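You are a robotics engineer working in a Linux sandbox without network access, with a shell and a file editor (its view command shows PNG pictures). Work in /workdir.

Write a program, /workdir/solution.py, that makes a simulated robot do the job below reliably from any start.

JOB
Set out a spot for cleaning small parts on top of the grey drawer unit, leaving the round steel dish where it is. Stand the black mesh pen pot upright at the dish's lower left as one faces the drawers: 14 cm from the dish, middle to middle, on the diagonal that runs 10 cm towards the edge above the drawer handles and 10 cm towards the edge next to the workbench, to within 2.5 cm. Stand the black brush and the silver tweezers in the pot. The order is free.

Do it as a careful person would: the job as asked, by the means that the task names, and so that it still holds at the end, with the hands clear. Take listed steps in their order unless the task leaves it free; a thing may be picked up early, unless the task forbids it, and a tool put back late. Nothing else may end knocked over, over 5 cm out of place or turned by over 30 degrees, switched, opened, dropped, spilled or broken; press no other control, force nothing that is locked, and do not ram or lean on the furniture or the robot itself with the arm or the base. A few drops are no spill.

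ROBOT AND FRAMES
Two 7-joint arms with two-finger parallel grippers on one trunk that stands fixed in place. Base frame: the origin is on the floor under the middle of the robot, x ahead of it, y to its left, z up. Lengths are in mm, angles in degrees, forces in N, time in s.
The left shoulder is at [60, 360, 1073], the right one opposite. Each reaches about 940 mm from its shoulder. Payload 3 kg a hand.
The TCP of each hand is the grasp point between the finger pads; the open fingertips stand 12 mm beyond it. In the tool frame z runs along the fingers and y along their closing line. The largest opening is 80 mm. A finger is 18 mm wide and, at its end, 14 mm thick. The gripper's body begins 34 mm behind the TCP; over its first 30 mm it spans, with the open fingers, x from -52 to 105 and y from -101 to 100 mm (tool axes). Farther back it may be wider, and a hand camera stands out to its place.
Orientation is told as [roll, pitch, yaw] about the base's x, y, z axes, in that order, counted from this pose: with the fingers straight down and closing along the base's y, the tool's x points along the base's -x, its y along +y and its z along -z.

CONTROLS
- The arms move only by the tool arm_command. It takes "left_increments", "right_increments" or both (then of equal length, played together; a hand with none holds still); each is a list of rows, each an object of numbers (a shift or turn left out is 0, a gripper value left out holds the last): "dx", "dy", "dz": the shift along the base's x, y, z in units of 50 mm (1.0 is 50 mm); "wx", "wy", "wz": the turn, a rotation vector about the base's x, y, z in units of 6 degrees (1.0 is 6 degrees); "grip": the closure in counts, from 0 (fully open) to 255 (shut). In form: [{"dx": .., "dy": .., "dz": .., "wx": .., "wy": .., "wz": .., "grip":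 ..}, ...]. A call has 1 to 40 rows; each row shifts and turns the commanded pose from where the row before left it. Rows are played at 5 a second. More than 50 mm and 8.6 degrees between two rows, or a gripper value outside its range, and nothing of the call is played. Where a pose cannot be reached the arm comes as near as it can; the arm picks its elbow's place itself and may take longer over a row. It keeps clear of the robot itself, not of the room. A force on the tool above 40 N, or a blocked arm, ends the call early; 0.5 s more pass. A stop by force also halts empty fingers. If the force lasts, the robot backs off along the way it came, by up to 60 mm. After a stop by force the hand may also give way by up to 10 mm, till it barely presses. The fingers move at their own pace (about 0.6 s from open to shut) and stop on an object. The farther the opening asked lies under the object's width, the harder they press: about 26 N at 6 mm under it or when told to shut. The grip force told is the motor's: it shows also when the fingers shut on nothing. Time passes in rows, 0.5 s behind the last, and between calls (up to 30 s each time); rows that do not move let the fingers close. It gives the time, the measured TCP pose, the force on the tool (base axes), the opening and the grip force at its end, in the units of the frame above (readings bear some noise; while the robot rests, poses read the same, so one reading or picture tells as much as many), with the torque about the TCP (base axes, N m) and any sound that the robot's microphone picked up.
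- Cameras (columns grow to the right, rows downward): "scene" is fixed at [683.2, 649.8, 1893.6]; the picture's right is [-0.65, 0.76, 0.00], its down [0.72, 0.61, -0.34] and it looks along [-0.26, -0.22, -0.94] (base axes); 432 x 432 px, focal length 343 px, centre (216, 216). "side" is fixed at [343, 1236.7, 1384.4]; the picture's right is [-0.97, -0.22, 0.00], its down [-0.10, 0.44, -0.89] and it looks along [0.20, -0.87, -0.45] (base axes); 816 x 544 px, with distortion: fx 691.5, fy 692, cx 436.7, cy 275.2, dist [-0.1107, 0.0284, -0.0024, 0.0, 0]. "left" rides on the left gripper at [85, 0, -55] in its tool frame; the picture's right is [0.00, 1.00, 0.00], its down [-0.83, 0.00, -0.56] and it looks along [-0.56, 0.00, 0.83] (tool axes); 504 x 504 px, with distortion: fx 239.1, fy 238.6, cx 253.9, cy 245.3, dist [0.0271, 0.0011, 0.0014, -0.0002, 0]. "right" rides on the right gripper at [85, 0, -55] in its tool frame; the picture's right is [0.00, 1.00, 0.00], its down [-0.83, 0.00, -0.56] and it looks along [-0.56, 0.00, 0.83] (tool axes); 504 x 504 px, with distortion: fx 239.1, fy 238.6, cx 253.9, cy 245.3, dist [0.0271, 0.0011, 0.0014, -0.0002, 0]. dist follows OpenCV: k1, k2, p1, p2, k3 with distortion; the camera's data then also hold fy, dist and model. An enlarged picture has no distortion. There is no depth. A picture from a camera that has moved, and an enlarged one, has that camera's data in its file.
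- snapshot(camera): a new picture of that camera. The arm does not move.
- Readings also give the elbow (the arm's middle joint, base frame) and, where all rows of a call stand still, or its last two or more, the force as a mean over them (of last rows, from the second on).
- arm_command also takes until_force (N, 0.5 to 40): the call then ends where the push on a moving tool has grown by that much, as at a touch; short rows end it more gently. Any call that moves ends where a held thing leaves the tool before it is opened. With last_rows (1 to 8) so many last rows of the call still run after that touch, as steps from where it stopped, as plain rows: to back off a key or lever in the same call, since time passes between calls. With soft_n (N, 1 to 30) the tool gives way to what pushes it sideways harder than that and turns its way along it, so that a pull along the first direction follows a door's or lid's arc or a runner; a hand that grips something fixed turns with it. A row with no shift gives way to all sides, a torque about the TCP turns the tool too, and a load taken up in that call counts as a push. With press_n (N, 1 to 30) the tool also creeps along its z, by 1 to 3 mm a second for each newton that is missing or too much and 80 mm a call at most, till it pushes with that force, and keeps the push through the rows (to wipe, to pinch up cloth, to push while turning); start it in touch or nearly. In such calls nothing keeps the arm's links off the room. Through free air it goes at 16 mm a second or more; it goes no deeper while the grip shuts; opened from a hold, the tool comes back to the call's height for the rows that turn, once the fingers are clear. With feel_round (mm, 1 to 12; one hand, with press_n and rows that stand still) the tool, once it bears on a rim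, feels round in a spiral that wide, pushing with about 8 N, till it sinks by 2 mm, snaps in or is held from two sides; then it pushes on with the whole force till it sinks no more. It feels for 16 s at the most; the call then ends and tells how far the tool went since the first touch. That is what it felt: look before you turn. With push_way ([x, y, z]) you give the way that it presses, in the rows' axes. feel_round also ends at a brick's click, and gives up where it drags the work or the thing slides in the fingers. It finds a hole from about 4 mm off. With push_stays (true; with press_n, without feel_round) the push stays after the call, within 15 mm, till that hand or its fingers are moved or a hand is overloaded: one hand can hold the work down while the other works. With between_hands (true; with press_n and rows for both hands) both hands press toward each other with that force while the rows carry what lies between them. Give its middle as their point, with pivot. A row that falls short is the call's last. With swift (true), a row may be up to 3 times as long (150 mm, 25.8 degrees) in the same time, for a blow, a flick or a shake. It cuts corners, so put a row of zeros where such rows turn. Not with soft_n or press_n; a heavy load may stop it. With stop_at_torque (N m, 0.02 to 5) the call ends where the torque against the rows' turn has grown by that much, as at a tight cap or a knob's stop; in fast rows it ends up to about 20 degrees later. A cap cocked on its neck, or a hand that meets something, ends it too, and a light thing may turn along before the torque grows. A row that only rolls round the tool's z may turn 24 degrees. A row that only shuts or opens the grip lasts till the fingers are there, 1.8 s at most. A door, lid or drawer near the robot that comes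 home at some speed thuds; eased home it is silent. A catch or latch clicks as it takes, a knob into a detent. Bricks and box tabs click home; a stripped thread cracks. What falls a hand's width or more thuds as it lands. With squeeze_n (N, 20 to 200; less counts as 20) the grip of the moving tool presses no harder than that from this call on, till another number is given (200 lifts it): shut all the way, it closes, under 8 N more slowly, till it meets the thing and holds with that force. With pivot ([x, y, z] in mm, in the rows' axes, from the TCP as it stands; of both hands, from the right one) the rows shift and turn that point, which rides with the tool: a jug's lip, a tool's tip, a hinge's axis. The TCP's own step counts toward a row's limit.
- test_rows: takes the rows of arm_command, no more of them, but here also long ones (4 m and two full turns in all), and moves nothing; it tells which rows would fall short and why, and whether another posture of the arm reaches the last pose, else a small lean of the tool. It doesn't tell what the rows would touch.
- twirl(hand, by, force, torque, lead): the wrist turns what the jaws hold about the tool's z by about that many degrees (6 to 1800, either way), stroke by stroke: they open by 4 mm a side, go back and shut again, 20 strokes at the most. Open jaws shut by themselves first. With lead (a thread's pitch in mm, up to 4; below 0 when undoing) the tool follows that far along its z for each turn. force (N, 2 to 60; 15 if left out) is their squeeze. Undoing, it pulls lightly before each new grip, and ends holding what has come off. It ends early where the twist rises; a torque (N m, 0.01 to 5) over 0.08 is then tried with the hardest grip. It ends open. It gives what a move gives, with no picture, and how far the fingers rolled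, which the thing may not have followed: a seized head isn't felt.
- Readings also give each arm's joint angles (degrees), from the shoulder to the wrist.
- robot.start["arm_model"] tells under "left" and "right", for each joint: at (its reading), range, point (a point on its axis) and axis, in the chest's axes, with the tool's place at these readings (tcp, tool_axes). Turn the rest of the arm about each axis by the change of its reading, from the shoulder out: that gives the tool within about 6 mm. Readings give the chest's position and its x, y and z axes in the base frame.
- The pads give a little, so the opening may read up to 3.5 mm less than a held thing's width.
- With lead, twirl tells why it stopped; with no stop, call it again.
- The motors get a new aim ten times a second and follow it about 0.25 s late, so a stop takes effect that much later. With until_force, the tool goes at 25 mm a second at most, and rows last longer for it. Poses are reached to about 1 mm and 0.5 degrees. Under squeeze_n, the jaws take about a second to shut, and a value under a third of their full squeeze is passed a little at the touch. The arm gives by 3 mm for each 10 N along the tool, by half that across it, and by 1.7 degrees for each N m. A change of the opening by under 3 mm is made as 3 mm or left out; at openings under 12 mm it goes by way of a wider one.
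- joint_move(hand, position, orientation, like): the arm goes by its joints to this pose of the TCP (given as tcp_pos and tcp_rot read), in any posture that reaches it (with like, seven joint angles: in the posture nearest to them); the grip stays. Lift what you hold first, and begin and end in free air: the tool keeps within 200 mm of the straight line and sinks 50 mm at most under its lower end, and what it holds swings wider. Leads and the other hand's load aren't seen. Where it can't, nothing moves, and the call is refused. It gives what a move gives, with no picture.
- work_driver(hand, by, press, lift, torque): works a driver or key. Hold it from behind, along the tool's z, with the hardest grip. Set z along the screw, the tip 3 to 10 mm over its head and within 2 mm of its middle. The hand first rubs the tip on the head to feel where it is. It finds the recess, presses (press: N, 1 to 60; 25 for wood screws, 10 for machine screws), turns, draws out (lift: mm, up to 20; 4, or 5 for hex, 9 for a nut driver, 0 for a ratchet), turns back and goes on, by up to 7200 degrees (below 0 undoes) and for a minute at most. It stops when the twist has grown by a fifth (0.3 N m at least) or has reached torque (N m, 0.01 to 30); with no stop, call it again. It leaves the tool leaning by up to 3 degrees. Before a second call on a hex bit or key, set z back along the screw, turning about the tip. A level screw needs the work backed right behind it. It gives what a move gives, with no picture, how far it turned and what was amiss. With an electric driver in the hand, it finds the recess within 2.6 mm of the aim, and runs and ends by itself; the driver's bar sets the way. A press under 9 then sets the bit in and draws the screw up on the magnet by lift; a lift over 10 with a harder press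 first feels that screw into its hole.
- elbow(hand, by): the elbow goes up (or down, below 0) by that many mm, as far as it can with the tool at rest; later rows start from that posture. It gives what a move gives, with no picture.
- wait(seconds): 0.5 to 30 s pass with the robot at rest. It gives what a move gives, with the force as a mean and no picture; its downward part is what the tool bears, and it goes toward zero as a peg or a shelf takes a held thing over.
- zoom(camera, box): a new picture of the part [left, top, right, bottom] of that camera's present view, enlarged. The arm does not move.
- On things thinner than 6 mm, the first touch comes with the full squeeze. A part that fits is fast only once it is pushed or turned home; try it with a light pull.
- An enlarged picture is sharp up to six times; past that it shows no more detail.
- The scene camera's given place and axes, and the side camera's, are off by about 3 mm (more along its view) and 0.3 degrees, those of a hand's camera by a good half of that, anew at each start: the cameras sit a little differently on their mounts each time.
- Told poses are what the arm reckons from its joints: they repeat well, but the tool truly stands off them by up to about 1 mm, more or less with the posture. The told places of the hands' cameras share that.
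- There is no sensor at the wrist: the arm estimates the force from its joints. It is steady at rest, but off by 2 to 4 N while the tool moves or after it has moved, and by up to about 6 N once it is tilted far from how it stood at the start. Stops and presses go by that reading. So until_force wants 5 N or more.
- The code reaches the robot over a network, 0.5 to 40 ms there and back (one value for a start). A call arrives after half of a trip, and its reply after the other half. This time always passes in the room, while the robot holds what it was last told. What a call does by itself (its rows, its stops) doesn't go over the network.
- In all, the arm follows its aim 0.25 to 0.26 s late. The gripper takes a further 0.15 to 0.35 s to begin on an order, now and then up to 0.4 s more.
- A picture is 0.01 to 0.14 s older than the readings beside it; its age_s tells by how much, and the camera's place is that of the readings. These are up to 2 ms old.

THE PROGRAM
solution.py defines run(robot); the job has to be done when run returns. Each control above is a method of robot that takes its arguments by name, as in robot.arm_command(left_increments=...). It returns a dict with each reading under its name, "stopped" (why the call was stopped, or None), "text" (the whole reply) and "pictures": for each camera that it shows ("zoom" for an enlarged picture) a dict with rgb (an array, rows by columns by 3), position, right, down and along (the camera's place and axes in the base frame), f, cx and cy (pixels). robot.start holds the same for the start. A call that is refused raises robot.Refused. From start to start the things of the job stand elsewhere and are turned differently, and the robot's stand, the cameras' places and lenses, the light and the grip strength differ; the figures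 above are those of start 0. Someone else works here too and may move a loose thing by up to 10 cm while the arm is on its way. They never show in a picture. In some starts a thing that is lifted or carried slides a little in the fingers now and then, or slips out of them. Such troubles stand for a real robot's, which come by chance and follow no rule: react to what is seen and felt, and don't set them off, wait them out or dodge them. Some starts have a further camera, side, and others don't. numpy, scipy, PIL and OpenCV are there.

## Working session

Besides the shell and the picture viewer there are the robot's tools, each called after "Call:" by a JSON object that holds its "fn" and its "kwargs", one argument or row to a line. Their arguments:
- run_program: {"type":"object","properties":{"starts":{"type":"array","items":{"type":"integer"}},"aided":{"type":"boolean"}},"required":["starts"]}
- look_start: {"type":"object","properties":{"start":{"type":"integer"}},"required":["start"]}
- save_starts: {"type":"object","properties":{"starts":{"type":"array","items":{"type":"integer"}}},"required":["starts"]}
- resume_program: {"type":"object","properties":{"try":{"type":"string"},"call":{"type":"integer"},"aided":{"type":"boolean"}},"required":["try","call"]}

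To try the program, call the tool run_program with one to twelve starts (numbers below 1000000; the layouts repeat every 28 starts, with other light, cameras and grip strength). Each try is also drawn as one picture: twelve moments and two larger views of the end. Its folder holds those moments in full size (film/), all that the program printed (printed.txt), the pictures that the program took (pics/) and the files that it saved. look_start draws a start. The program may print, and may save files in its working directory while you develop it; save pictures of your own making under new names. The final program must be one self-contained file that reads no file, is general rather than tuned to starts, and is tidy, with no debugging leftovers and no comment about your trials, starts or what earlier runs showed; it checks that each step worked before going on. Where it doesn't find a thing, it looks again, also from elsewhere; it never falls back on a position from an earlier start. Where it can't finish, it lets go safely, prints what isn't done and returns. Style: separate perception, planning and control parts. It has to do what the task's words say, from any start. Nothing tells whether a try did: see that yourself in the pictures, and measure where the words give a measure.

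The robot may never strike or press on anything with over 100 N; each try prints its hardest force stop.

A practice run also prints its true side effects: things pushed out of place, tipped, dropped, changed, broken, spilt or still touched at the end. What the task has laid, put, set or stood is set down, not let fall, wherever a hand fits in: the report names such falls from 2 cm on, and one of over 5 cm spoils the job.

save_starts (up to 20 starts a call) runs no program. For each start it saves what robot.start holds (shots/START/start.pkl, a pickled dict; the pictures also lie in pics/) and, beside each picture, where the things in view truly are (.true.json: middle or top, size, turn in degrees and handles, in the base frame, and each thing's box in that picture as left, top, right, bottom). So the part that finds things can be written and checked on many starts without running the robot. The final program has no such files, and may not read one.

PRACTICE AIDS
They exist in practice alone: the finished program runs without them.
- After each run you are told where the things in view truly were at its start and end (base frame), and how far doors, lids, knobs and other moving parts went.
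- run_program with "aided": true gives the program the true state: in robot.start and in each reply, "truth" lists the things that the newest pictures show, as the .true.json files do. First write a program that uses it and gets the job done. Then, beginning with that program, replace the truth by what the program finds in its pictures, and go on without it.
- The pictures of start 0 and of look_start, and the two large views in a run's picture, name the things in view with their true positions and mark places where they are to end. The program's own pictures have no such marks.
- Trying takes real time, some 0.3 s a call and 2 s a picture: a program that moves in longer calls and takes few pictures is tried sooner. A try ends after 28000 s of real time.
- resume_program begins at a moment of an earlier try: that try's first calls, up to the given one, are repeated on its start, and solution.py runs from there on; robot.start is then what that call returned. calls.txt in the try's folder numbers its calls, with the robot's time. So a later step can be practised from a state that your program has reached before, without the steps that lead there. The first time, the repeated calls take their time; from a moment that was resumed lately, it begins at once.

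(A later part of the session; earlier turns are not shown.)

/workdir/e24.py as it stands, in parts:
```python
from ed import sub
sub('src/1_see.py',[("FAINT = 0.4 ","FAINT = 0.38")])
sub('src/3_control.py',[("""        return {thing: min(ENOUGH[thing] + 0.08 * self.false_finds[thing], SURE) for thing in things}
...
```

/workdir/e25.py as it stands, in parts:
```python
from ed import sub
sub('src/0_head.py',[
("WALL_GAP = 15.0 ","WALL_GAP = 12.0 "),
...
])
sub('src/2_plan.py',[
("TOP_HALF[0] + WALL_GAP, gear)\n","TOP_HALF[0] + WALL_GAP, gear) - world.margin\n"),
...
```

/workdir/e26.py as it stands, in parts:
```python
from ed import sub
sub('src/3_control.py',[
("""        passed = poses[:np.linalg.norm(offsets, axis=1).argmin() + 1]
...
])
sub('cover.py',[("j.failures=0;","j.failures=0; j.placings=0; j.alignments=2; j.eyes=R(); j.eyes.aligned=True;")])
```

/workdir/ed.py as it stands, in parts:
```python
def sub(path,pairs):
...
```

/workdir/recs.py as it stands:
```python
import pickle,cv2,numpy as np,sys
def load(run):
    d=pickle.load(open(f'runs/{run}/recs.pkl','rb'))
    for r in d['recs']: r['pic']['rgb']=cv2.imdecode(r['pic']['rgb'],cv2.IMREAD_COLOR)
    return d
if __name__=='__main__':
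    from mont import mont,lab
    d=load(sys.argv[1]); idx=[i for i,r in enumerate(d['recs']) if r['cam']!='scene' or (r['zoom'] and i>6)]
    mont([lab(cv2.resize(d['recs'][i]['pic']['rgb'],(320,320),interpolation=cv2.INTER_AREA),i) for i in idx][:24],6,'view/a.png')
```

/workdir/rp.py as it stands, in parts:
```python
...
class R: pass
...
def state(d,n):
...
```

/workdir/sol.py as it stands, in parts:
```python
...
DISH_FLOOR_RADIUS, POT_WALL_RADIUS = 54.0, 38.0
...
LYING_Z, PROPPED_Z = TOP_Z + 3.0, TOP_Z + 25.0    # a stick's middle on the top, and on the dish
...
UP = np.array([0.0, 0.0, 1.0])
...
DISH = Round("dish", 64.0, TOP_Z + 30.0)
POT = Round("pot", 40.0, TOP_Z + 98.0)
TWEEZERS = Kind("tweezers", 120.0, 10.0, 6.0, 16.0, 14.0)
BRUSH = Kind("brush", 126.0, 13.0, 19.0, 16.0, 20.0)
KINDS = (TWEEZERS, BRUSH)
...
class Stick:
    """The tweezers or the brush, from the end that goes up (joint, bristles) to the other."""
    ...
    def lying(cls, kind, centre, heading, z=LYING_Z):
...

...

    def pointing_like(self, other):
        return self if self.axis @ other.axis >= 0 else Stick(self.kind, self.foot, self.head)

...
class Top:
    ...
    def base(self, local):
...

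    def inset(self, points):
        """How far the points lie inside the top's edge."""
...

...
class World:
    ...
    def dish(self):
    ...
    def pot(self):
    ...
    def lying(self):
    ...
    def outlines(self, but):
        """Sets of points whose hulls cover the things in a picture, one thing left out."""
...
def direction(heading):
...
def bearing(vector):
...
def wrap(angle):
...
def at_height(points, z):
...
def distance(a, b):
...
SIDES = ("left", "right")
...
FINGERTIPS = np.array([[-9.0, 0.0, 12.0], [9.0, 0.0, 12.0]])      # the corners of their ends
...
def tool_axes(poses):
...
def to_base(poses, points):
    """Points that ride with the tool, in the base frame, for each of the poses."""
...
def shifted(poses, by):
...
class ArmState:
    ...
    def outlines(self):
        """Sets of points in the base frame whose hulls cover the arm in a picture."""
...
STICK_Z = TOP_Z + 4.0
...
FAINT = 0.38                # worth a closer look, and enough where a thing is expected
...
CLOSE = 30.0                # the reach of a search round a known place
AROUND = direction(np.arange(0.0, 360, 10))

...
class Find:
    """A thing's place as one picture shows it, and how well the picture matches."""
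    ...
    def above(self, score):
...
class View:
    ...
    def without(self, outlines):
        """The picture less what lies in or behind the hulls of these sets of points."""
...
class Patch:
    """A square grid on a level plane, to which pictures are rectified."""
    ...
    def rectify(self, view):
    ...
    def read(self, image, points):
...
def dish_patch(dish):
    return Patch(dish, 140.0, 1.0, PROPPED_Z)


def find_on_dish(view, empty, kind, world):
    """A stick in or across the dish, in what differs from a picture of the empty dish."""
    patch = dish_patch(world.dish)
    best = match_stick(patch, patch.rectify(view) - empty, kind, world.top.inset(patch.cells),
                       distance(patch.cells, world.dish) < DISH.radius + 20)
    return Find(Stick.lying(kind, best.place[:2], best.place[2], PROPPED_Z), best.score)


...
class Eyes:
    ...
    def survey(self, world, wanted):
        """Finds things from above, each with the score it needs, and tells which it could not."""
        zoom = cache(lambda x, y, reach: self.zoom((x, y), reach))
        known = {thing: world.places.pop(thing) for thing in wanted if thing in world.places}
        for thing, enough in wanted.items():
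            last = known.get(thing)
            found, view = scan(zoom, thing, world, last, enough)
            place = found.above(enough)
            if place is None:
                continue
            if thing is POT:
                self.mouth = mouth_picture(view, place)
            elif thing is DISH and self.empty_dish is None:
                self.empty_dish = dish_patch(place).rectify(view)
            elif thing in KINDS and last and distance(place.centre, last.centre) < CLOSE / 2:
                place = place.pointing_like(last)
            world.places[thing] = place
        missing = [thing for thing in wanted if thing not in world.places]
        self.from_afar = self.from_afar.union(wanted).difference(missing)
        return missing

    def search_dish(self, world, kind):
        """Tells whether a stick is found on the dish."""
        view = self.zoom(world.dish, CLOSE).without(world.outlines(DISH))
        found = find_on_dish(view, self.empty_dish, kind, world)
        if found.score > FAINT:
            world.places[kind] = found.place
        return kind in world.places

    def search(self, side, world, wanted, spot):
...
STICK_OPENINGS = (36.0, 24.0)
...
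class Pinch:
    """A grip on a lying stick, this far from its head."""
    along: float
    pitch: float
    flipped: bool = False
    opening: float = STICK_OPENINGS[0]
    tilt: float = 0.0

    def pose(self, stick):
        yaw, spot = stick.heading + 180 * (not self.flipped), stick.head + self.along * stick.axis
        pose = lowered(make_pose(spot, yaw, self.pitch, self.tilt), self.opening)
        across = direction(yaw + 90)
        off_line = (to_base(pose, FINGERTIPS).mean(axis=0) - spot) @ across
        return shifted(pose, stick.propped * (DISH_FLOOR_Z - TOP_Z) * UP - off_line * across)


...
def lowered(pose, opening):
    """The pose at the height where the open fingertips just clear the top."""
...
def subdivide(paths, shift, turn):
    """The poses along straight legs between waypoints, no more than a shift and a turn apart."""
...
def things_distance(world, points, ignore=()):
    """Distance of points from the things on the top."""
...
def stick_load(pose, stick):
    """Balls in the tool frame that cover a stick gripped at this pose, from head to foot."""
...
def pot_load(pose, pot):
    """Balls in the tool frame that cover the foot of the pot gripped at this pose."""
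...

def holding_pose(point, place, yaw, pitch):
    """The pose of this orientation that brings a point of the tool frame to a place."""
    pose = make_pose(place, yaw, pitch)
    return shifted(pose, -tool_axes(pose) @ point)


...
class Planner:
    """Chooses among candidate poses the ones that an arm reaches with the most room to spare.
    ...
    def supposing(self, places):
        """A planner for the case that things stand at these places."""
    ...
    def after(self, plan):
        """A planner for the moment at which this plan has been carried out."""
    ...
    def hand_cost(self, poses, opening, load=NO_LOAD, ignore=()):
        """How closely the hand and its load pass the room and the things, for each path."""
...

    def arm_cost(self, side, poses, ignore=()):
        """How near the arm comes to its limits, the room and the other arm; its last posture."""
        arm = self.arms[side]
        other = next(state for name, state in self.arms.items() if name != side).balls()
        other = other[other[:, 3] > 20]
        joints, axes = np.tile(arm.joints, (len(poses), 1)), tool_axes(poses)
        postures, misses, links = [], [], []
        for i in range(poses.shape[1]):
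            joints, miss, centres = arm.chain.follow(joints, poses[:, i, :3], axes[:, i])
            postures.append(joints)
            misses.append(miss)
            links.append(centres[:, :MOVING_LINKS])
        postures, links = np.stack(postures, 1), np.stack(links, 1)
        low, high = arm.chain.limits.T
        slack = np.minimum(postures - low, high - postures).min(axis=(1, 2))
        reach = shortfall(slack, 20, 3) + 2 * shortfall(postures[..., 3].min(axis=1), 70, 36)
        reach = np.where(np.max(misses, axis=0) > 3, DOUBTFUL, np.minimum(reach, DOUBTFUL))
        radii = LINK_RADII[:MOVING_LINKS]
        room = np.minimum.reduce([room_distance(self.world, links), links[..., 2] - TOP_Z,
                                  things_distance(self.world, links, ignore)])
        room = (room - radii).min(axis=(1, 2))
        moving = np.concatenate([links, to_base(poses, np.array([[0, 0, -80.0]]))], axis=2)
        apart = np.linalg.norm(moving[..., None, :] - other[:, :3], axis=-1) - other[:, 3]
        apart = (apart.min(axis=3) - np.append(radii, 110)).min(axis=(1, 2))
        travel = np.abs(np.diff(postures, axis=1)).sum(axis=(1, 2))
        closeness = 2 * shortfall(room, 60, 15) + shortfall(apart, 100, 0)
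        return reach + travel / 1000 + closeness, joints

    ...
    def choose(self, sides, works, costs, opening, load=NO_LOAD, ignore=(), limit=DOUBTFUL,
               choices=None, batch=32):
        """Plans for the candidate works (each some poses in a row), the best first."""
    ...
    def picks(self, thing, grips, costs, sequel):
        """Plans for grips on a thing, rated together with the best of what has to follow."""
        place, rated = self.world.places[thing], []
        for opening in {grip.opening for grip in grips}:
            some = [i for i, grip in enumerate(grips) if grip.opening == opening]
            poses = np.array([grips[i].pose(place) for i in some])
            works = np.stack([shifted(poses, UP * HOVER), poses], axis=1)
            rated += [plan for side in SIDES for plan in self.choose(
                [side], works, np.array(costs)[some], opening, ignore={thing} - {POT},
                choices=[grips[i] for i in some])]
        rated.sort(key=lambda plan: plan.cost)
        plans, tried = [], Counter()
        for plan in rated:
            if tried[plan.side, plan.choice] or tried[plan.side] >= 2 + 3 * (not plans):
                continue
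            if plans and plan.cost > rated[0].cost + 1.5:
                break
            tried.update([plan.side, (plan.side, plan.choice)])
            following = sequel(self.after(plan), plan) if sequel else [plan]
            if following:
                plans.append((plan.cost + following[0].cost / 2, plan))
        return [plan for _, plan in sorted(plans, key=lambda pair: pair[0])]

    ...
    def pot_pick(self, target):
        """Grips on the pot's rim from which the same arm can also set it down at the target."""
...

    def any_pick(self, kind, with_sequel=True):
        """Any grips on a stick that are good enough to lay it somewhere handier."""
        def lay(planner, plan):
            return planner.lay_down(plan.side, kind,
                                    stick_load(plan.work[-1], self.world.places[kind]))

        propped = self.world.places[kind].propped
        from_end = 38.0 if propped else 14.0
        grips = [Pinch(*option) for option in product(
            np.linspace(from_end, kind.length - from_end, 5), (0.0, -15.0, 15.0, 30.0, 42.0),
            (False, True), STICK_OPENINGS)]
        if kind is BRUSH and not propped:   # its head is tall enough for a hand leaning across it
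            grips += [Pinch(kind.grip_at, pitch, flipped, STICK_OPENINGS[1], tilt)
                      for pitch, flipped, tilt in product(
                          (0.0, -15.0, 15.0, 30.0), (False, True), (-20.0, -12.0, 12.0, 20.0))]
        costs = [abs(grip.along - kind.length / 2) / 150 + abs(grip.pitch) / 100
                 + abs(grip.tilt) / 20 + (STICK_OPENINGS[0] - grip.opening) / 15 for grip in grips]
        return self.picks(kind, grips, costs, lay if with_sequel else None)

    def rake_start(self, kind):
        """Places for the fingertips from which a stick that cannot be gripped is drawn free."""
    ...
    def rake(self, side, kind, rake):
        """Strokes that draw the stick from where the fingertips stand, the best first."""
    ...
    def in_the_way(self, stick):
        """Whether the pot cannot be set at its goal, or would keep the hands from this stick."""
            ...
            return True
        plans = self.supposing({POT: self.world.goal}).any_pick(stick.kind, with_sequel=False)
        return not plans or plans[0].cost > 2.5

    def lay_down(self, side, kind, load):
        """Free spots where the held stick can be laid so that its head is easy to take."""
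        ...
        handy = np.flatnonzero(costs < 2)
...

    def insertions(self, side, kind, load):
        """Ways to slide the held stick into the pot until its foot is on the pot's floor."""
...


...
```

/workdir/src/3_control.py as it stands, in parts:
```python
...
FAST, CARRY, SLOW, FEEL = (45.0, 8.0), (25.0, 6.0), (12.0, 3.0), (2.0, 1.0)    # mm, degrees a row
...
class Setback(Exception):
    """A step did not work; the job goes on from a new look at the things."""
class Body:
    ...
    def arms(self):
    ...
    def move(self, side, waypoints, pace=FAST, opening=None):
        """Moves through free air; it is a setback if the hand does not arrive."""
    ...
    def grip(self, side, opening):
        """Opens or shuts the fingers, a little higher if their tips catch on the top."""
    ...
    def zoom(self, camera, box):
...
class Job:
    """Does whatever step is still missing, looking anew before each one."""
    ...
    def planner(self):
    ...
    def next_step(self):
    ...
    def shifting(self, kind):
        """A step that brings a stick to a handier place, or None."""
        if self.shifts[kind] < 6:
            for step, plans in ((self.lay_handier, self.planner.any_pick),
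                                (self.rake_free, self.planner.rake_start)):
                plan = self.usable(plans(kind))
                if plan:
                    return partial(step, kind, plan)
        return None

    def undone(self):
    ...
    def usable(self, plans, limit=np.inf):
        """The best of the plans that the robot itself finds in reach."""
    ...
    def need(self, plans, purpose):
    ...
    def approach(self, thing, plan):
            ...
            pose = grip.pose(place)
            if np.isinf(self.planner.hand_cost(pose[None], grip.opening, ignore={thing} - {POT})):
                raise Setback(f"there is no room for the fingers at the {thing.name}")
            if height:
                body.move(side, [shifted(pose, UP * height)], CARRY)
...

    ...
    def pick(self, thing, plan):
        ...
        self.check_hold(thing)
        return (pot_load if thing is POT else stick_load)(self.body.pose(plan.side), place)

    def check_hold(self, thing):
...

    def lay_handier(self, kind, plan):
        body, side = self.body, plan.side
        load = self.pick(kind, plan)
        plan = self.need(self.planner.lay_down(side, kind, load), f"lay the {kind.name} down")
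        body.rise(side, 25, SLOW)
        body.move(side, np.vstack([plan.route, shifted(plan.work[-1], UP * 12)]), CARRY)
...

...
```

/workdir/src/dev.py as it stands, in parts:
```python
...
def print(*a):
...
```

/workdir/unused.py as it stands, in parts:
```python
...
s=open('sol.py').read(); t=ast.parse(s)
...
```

View /workdir/view/a.png

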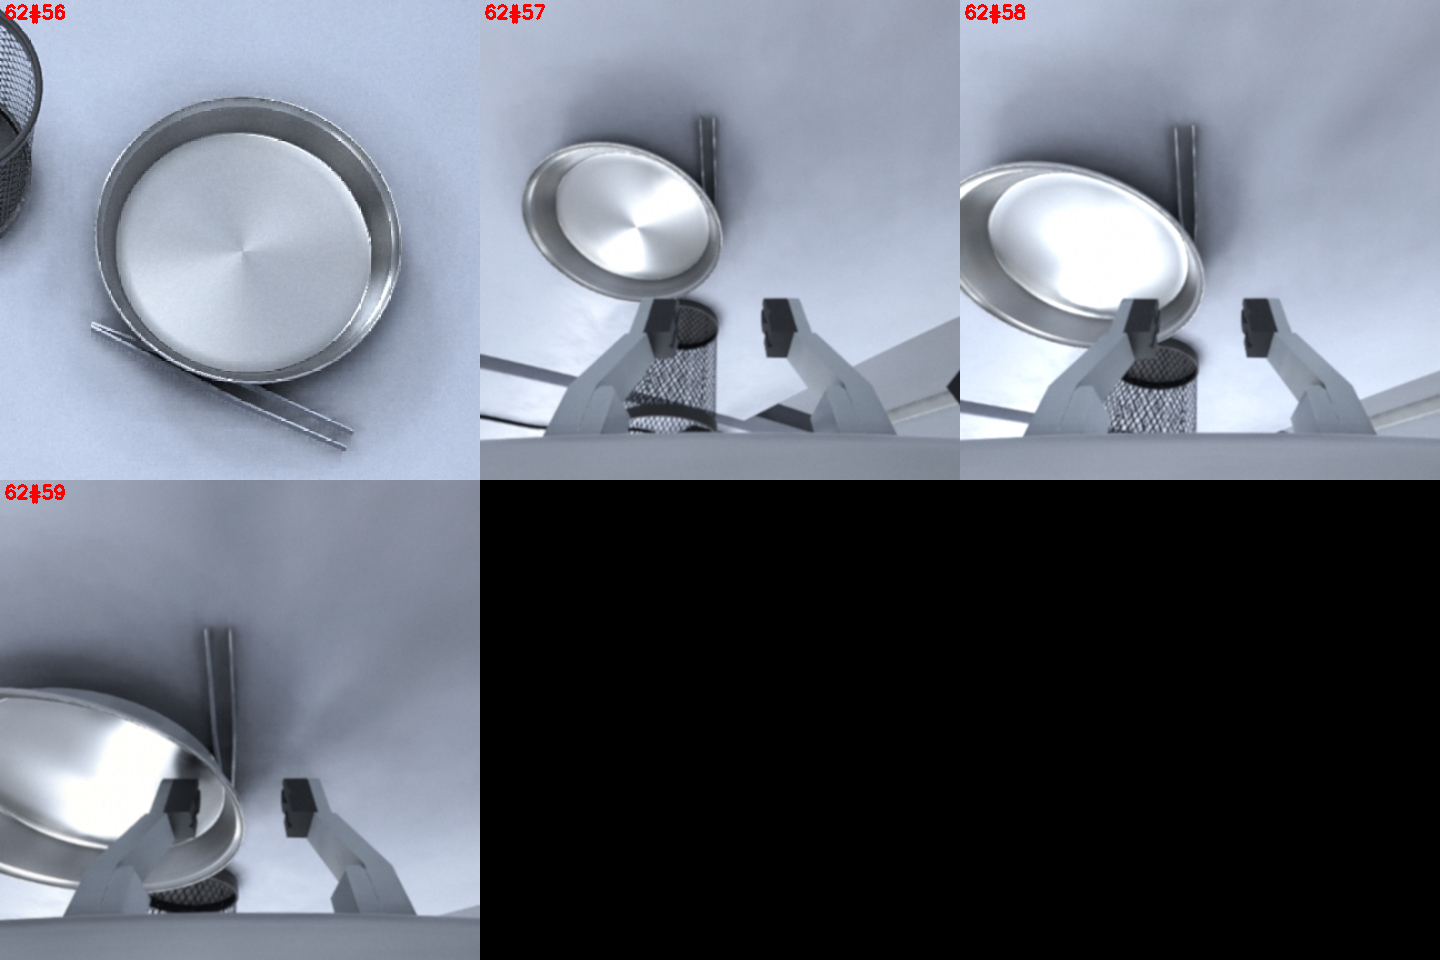

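```bash
cd /workdir && cat > e27.py <<'E'
from ed import sub
sub('src/0_head.py',[
("""    def pointing_like(self, other):
""","""    def offset_from(self, point):
        \"\"\"The level way from a point to the nearest part of the stick.\"\"\"
        points = self.points(61)
        return at_height(points[distance(points, point).argmin()] - at_height(point, 0), 0)

    def pointing_like(self, other):
"""),
])
sub('src/1_see.py',[
("""def find_on_dish(view, empty, kind, world):
    \"\"\"A stick in or across the dish, in what differs from a picture of the empty dish.\"\"\"
""","""def find_on_dish(view, empty, kind, world):
    \"\"\"A stick in, across or against the dish, in what differs from a picture of the dish alone.\"\"\"
"""),
("""distance(patch.cells, world.dish) < DISH.radius + 20)
    return Find(Stick.lying(kind, best.place[:2], best.place[2], PROPPED_Z), best.score)
""","""distance(patch.cells, world.dish) < DISH.radius + 35)
    ray = at_height(best.place, PROPPED_Z) - view.position
    stick = Stick.lying(kind, view.position + ray * (STICK_Z - view.position[2]) / ray[2],
                        best.place[2])
    if np.linalg.norm(stick.offset_from(world.dish)) < DISH_FLOOR_RADIUS:   # it cannot lie flat
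        stick = Stick.lying(kind, best.place, best.place[2], PROPPED_Z)
    return Find(stick, best.score)
"""),
("return Patch(dish, 140.0, 1.0, PROPPED_Z)","return Patch(dish, 165.0, 1.0, PROPPED_Z)"),
("""        \"\"\"Tells whether a stick is found on the dish.\"\"\"
        view = self.zoom(world.dish, CLOSE).without(world.outlines(DISH))
        found = find_on_dish(view, self.empty_dish, kind, world)
        if found.score > FAINT:
            world.places[kind] = found.place
        return kind in world.places
""","""        \"\"\"Tells whether a stick is found on the dish or against it.\"\"\"
        view = self.zoom(world.dish, ROUND_DISH).without(world.outlines(DISH))
        place = find_on_dish(view, self.empty_dish, kind, world).above(FAINT)
        if place is not None:
            world.places[kind] = place
        return place is not None
"""),
("self.empty_dish = dish_patch(place).rectify(view)","self.empty_dish = dish_patch(place).rectify(self.zoom(place, ROUND_DISH))"),
("""AROUND = direction(""","""ROUND_DISH = 70.0           # the same for a stick that touches the dish
AROUND = direction("""),
])
sub('src/2_plan.py',[
("""    tilt: float = 0.0

    def pose(self, stick):
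""","""    tilt: float = 0.0
    aside: float = 0.0                      # the hand's offset along its closing line

    def pose(self, stick):
"""),
("""(to_base(pose, FINGERTIPS).mean(axis=0) - spot) @ across
""","""(to_base(pose, FINGERTIPS).mean(axis=0) - spot) @ across - self.aside
"""),
("""    def arm_cost(self, side, poses, ignore=()):
""","""    def catches_more(self, thing, poses, opening):
        \"\"\"For each pose, whether fingers that shut there would catch more than the thing.\"\"\"
        between = np.array(list(product((-9, 0, 9), np.linspace(-0.5, 0.5, 7) * opening, (-8, 8))))
        return things_distance(self.world, to_base(poses, between), (thing,)).min(axis=-1) < 2

    def arm_cost(self, side, poses, ignore=()):
"""),
("""            rated += [plan for side in SIDES for plan in self.choose(
                [side], works, np.array(costs)[some], opening, ignore={thing} - {POT},
""","""            own = np.where(self.catches_more(thing, poses, opening), np.inf, np.array(costs)[some])
            rated += [plan for side in SIDES for plan in self.choose(
                [side], works, own, opening, ignore={thing} - {POT},
"""),
("""        if kind is BRUSH and not propped:   # its head is tall enough for a hand leaning across it
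""","""        if not propped:                     # by its very end, with a finger close beside it
            grips += [Pinch(along, pitch, flipped, STICK_OPENINGS[1], aside=aside)
                      for along, pitch, flipped, aside in product(
                          (4.0, kind.length - 4), (0.0, -15.0, 15.0), (False, True), (-3, 0, 3))]
        if kind is BRUSH and not propped:   # its head is tall enough for a hand leaning across it
"""),
("""        costs = [abs(grip.along - kind.length / 2) / 150 + abs(grip.pitch) / 100
                 + abs(grip.tilt) / 20 + (STICK_OPENINGS[0] - grip.opening) / 15 for grip in grips]
""","""        off_middle = np.abs([grip.along - kind.length / 2 for grip in grips])
        costs = [abs(grip.pitch) / 100 + abs(grip.tilt) / 20 + abs(grip.aside) / 6
                 + (STICK_OPENINGS[0] - grip.opening) / 15 for grip in grips]
        costs += off_middle / 150 + (off_middle > kind.length / 2 - 10)
"""),
("""def holding_pose(point, place, yaw, pitch):
""","""def way_out(stick, dish):
    \"\"\"The level move that draws a stick from under the dish's flared rim.\"\"\"
    offset = stick.offset_from(dish)
    gap = max(np.linalg.norm(offset), 1.0)
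    return offset / gap * max(DISH.radius + stick.kind.width - gap, 0) * (not stick.propped)


def holding_pose(point, place, yaw, pitch):
"""),
])
sub('src/3_control.py',[
("""            if np.isinf(self.planner.hand_cost(pose[None], grip.opening, ignore={thing} - {POT})):
                raise Setback(f"there is no room for the fingers at the {thing.name}")
""","""            planner = self.planner
            if np.isinf(planner.hand_cost(pose[None], grip.opening, ignore={thing} - {POT})) \\
                    or planner.catches_more(thing, pose, grip.opening):
                raise Setback(f"there is no room for the fingers at the {thing.name}")
"""),
("""        return (pot_load if thing is POT else stick_load)(self.body.pose(plan.side), place)
""","""        pose = self.body.pose(plan.side)
        if thing is POT:
            return pot_load(pose, place)
        draw = way_out(place, self.world.dish)
        if draw.any():
            self.body.move(plan.side, [shifted(pose, draw + UP)], FEEL)
        return stick_load(pose, place + -grip_slack(plan.choice, pose))
"""),
])
E
python e27.py; sed -i 's/return stick_load(pose, place + -grip_slack(plan.choice, pose))/return stick_load(pose, place)/' src/3_control.py; ./build.sh dev; python unused.py; awk 'length>100{print FILENAME": "FNR": "$0}' sol.py
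cat > tang.py <<'E'
"""plan-level: a stick lying against the dish, pot at its goal"""
import sys,multiprocessing as mp
from rp import *
RUNS=['023_start62','012_start57','012_start44','012_start56','012_start67','012_start42']
D={r:recs.load(r) for r in RUNS}
def sim(seed):
    rng=np.random.default_rng(seed); d=D[RUNS[seed%len(RUNS)]]
    n0=next(i for i,s in enumerate(d['states']) if len(s['places'])==4)
    P,b,_=state(d,n0); w=P.world; kind=KINDS[seed//6%2]
    w.places[POT]=w.goal; del w.places[TWEEZERS]; del w.places[BRUSH]
    while True:
        a=rng.uniform(0,360); r=rng.uniform(60,80); off=rng.uniform(-40,40)
        st=Stick.lying(kind,w.dish+r*direction(a)[:2]+off*direction(a+90)[:2],a+90*rng.choice([-1,1]))
        if np.linalg.norm(st.offset_from(w.pot))>46 and w.top.inset(st.points()).min()>5: break
    w.places[kind]=st
    j=Job.__new__(Job); j.body=b; b.reaches=lambda *a:True; j.world=w; j.failures=0; j.placings=0; j.alignments=2; j.eyes=R(); j.eyes.aligned=True; j.shifts=Counter(); seq=[]
    for k in range(8):
        step=j.next_step()
        if step is None: break
        name=step.func.__name__; P=j.planner
        if name=='move_pot':
            if not P.pot_pick(step.args[0]): seq.append('NOPOT'); break
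            w.places[POT]=step.args[0]; seq.append('pot'); continue
        kind,plan=step.args; A=P.after(plan); load=stick_load(plan.work[-1],w.places[kind]); c=plan.choice
        if name=='stand_in_pot': del w.places[kind]; seq.append('IN')
        elif name=='lay_handier':
            q=A.lay_down(plan.side,kind,load)[0]; e=to_base(q.work[-1],load[[0,-1],:3]); w.places[kind]=Stick.lying(kind,e.mean(0),bearing(e[1]-e[0])); j.shifts[kind]+=1; seq.append(f'lay(a{c.along:.0f},p{c.pitch:.0f},s{c.aside:.0f},{plan.cost:.1f})')
        else:
            q=A.rake(plan.side,kind,plan.choice)[0]; seq.append('rake'); w.places[kind]=q.choice; j.shifts[kind]+=1
    return seed,'OK' if kind not in w.places else 'FAIL',kind.name,f'a{wrap(a-w.top.heading):.0f} r{r:.0f} off{off:.0f}',' '.join(seq)
if __name__=='__main__':
    a,b_=map(int,sys.argv[1].split(':'))
    with mp.Pool() as pool: RR=pool.map(sim,range(a,b_),chunksize=1)
    for r in RR:
        if r[1]=='FAIL' or '-v' in sys.argv: print(*r)
    print(Counter(r[1] for r in RR))
E
timeout 560 python tang.py 0:36 -v
```

```text
unused def __add__
0 OK tweezers a95 r65 off-37 lay(a106,p0,s0,0.6) IN
1 OK tweezers a49 r79 off-28 lay(a14,p15,s0,0.9) IN
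2 OK tweezers a-41 r66 off25 IN
3 OK tweezers a-149 r65 off24 lay(a106,p15,s0,1.8) IN
4 FAIL tweezers a-156 r70 off38 pot pot pot pot
5 OK tweezers a155 r76 off1 lay(a4,p0,s-3,3.4) IN
6 OK brush a59 r67 off-10 lay(a14,p0,s0,3.2) IN
7 OK brush a90 r78 off22 lay(a112,p0,s0,0.6) IN
8 OK brush a178 r68 off-5 lay(a4,p0,s0,3.3) IN
9 FAIL brush a133 r66 off8 lay(a122,p0,s0,3.0) lay(a63,p0,s0,0.2) lay(a63,p0,s0,0.2) lay(a63,p0,s0,0.2) lay(a63,p0,s0,0.2) lay(a63,p0,s0,0.2)
10 FAIL brush a-151 r64 off26 pot pot pot pot
11 OK brush a-81 r79 off-34 lay(a112,p0,s0,0.7) IN
12 OK tweezers a-44 r79 off-25 lay(a116,p0,s0,3.0) IN
13 OK tweezers a176 r77 off25 lay(a106,p0,s0,1.0) lay(a60,p0,s0,0.3) IN
14 OK tweezers a164 r67 off16 lay(a14,p0,s0,3.3) IN
15 OK tweezers a69 r76 off-12 lay(a106,p0,s0,1.8) IN
16 OK tweezers a69 r69 off-32 lay(a14,p15,s0,1.0) IN
17 OK tweezers a169 r63 off5 lay(a116,p0,s-3,5.6) IN
18 OK brush a-145 r71 off12 lay(a14,p0,s0,2.3) IN
19 OK brush a-23 r74 off22 IN
20 OK brush a-34 r69 off-30 lay(a122,p15,s0,3.0) IN
21 OK brush a101 r72 off17 IN
22 OK brush a30 r80 off28 lay(a112,p0,s0,0.6) IN
23 OK brush a115 r73 off-30 IN
24 OK tweezers a-16 r68 off6 lay(a4,p0,s0,3.5) IN
25 OK tweezers a-77 r60 off-23 lay(a14,p0,s0,2.6) IN
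26 OK tweezers a42 r65 off-35 pot lay(a106,p15,s0,0.7) pot IN
27 OK tweezers a71 r66 off-30 lay(a14,p15,s0,1.1) IN
28 FAIL tweezers a171 r78 off21 pot pot pot pot
29 OK tweezers a-117 r70 off2 lay(a4,p0,s3,4.7) IN
30 OK brush a-50 r69 off-33 lay(a14,p0,s0,0.9) IN
31 OK brush a-170 r61 off14 lay(a4,p0,s0,3.3) IN
32 OK brush a-77 r71 off-10 lay(a112,p0,s0,2.6) IN
33 OK brush a-20 r71 off33 IN
34 FAIL brush a-134 r77 off-21 pot pot pot pot
35 OK brush a-13 r69 off35 IN
Counter({'OK': 31, 'FAIL': 5})
```

```bash
cd /workdir && cat > dbg9.py <<'E'
import tang,sys
from rp import *
oh=Planner.head_pick
def hp(self,kind):
    r=oh(self,kind); st=self.world.places[kind]
    grips=[Pinch(kind.grip_at,p) for p in (35.,40,30,25)]
    raw=self.picks(kind,grips,[0,.25,.25,.5],None)
    print('head',np.round(st.centre),round(st.heading),'pot',self.world.pot.round(),[(p.side,round(p.cost,2)) for p in r],'raw',[(p.side,round(p.cost,2)) for p in raw])
    for p in raw[:3]:
        ins=self.after(p).insertions(p.side,kind,stick_load(p.work[-1],st)); print('    ins',p.side,[round(q.cost,2) for q in ins[:3]])
    return r
Planner.head_pick=hp
print(tang.sim(9))
E
python dbg9.py | head -30
```

```text
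head [575. 238.] 43 pot [424. 380.] [] raw []
head [692. 392.] 0 pot [424. 380.] [] raw []
head [692. 392.] 0 pot [424. 380.] [] raw []
head [692. 392.] 0 pot [424. 380.] [] raw []
head [692. 392.] 0 pot [424. 380.] [] raw []
head [692. 392.] 0 pot [424. 380.] [] raw []
head [692. 392.] 0 pot [424. 380.] [] raw []
(9, 'FAIL', 'brush', 'a133 r66 off8', 'lay(a122,p0,s0,3.0) lay(a63,p0,s0,0.2) lay(a63,p0,s0,0.2) lay(a63,p0,s0,0.2) lay(a63,p0,s0,0.2) lay(a63,p0,s0,0.2)')
```

```bash
cd /workdir && cat > e28.py <<'E'
from ed import sub
s=open('src/2_plan.py').read()
a=s.index("    def lay_down(self"); b=s.index("    def insertions(self")
s=s[:a]+'''    def handy_places(self, kind):
        """Free places for a stick at which its head is easy to take, each with a cost."""
        world, later = self.world, self.supposing({POT: self.world.goal})
        spots = world.top.base(list(product(range(-150, 201, 50), range(-150, 151, 50))))
        sticks = [Stick.lying(kind, spot, aim) for spot, aim in product(spots, range(0, 360, 30))]
        sticks = [s for s in sticks if distance(s.points(), world.goal).min() > POT.radius + 45]
        grips = np.array([Pinch(kind.grip_at, 35.0).pose(stick) for stick in sticks])
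        wrists = to_base(grips, np.array([[0, 0, -200.0]]))[:, 0]
        stretch = np.min([np.abs(distance(wrists, arm.chain.shoulder) - 480)
                          for arm in self.arms.values()], axis=0)
        costs = stretch / 150 + 3 * later.hand_cost(grips[:, None], STICK_OPENINGS[0], ignore=(kind,))
        best = np.argsort(costs)[:160]
        strain = np.full(len(best), np.inf)
        for side in SIDES:
            which, routes = self.routes(side, grips[best], False)
            np.minimum.at(strain, which, later.arm_cost(side, subdivide(routes, 110, 25), (kind,))[0])
        return [(sticks[i], cost) for i, cost in zip(best, costs[best] + strain) if cost < 3]

    def lay_down(self, side, kind, load, places):
        """Ways to lay the held stick at one of these places."""
        grip, middle = self.arms[side].pose, load[:, :3].mean(axis=0)
        rest_z = max(to_base(lowered(grip, 0.0), middle[None])[0, 2], LYING_Z)
        heading = bearing(tool_axes(grip) @ (load[-1, :3] - load[0, :3]))
        ends = np.array([holding_pose(middle, at_height(stick.centre, rest_z),
                                      grip[3] + stick.heading - heading, grip[5])
                         for stick, _ in places]).reshape(-1, 6)
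        works = np.stack([shifted(ends, UP * 40), ends], axis=1)
        costs = [cost for _, cost in places] + distance(ends, grip) / 600
        return self.choose([side], works, costs, STICK_OPENINGS[0], load, (kind,))

'''+s[b:]
open('src/2_plan.py','w').write(s)
sub('src/2_plan.py',[
("""    def any_pick(self, kind, with_sequel=True):
        \"\"\"Any grips on a stick that are good enough to lay it somewhere handier.\"\"\"
        def lay(planner, plan):
            return planner.lay_down(plan.side, kind,
                                    stick_load(plan.work[-1], self.world.places[kind]))
""","""    def any_pick(self, kind, places=None):
        \"\"\"Any grips on a stick; with places, those from which it can be laid at one of them.\"\"\"
        def lay(planner, plan):
            load = stick_load(plan.work[-1], self.world.places[kind])
            return planner.lay_down(plan.side, kind, load, places)
"""),
("lay if with_sequel else None)","None if places is None else lay)"),
(".any_pick(stick.kind, with_sequel=False)",".any_pick(stick.kind)"),
("""        costs = stretch / 150 + 3 * later.hand_cost(grips[:, None], STICK_OPENINGS[0], ignore=(kind,))
""","""        tight = later.hand_cost(grips[:, None], STICK_OPENINGS[0], ignore=(kind,))
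        costs = stretch / 150 + 3 * tight
"""),
("""            np.minimum.at(strain, which, later.arm_cost(side, subdivide(routes, 110, 25), (kind,))[0])
""","""            paths = subdivide(routes, 110, 25)
            np.minimum.at(strain, which, later.arm_cost(side, paths, (kind,))[0])
"""),
])
sub('src/3_control.py',[
("""        if self.shifts[kind] < 6:
            for step, plans in ((self.lay_handier, self.planner.any_pick),
                                (self.rake_free, self.planner.rake_start)):
                plan = self.usable(plans(kind))
                if plan:
                    return partial(step, kind, plan)
        return None
""","""        if self.shifts[kind] >= 6:
            return None
        places = self.planner.handy_places(kind)
        plan = self.usable(self.planner.any_pick(kind, places))
        if plan:
            return partial(self.lay_handier, kind, plan, places)
        plan = self.usable(self.planner.rake_start(kind))
        return plan and partial(self.rake_free, kind, plan)
"""),
("def lay_handier(self, kind, plan):","def lay_handier(self, kind, plan, places):"),
("""        plan = self.need(self.planner.lay_down(side, kind, load), f"lay the {kind.name} down")
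""","""        plans = self.planner.lay_down(side, kind, load, places)
        plan = self.need(plans, f"lay the {kind.name} down")
"""),
])
for f in ('cover.py','tang.py'):
    sub(f,[("kind,plan=step.args;","kind,plan=step.args[:2];"),("A.lay_down(plan.side,kind,load)","A.lay_down(plan.side,kind,load,step.args[2])")])
E
python e28.py && ./build.sh dev; python unused.py; awk 'length>100{print FILENAME": "FNR": "$0}' sol.py; python dbg9.py | tail -4; python - <<'E'
import time
from rp import *
for r in ['023_start62','012_start57','012_start44','012_start56','012_start67','012_start42']:
    d=recs.load(r); n0=next(i for i,s in enumerate(d['states']) if len(s['places'])==4)
    P,b,_=state(d,n0); t=time.time(); pl=P.handy_places(BRUSH); print(r,len(pl),np.round(np.percentile([c for _,c in pl],[0,25,50,100]),2),round(time.time()-t,1))
E
```

```text
unused def __add__
head [592. 542.] -30 pot [424. 380.] [('left', np.float64(0.4)), ('left', np.float64(0.65))] raw [('left', np.float64(0.4)), ('left', np.float64(0.65))]
    ins left [np.float64(1.97), np.float64(2.12), np.float64(2.15)]
    ins left [np.float64(1.94), np.float64(1.96), np.float64(2.09)]
(9, 'OK', 'brush', 'a133 r66 off8', 'lay(a122,p0,s0,3.0) IN')
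023_start62 136 [0.29 0.54 0.78 2.92] 0.7
012_start57 130 [0.37 0.62 0.99 2.99] 0.8
012_start44 157 [0.3  0.52 0.71 2.55] 0.7
012_start56 133 [0.32 0.71 0.91 2.2 ] 0.8
012_start67 156 [0.39 0.54 0.66 1.61] 0.7
012_start42 145 [0.32 0.61 0.92 2.94] 0.7
```

```bash
cd /workdir && (timeout 570 python cover.py 0:60 450 860 -v | cut -c1-150 | awk '{n=gsub(/lay/,"lay"); if ($2=="FAIL" || n>2 || /Counter/) print}')
```

```text
Counter({'OK': 60}) tilt 1 rake 1
```

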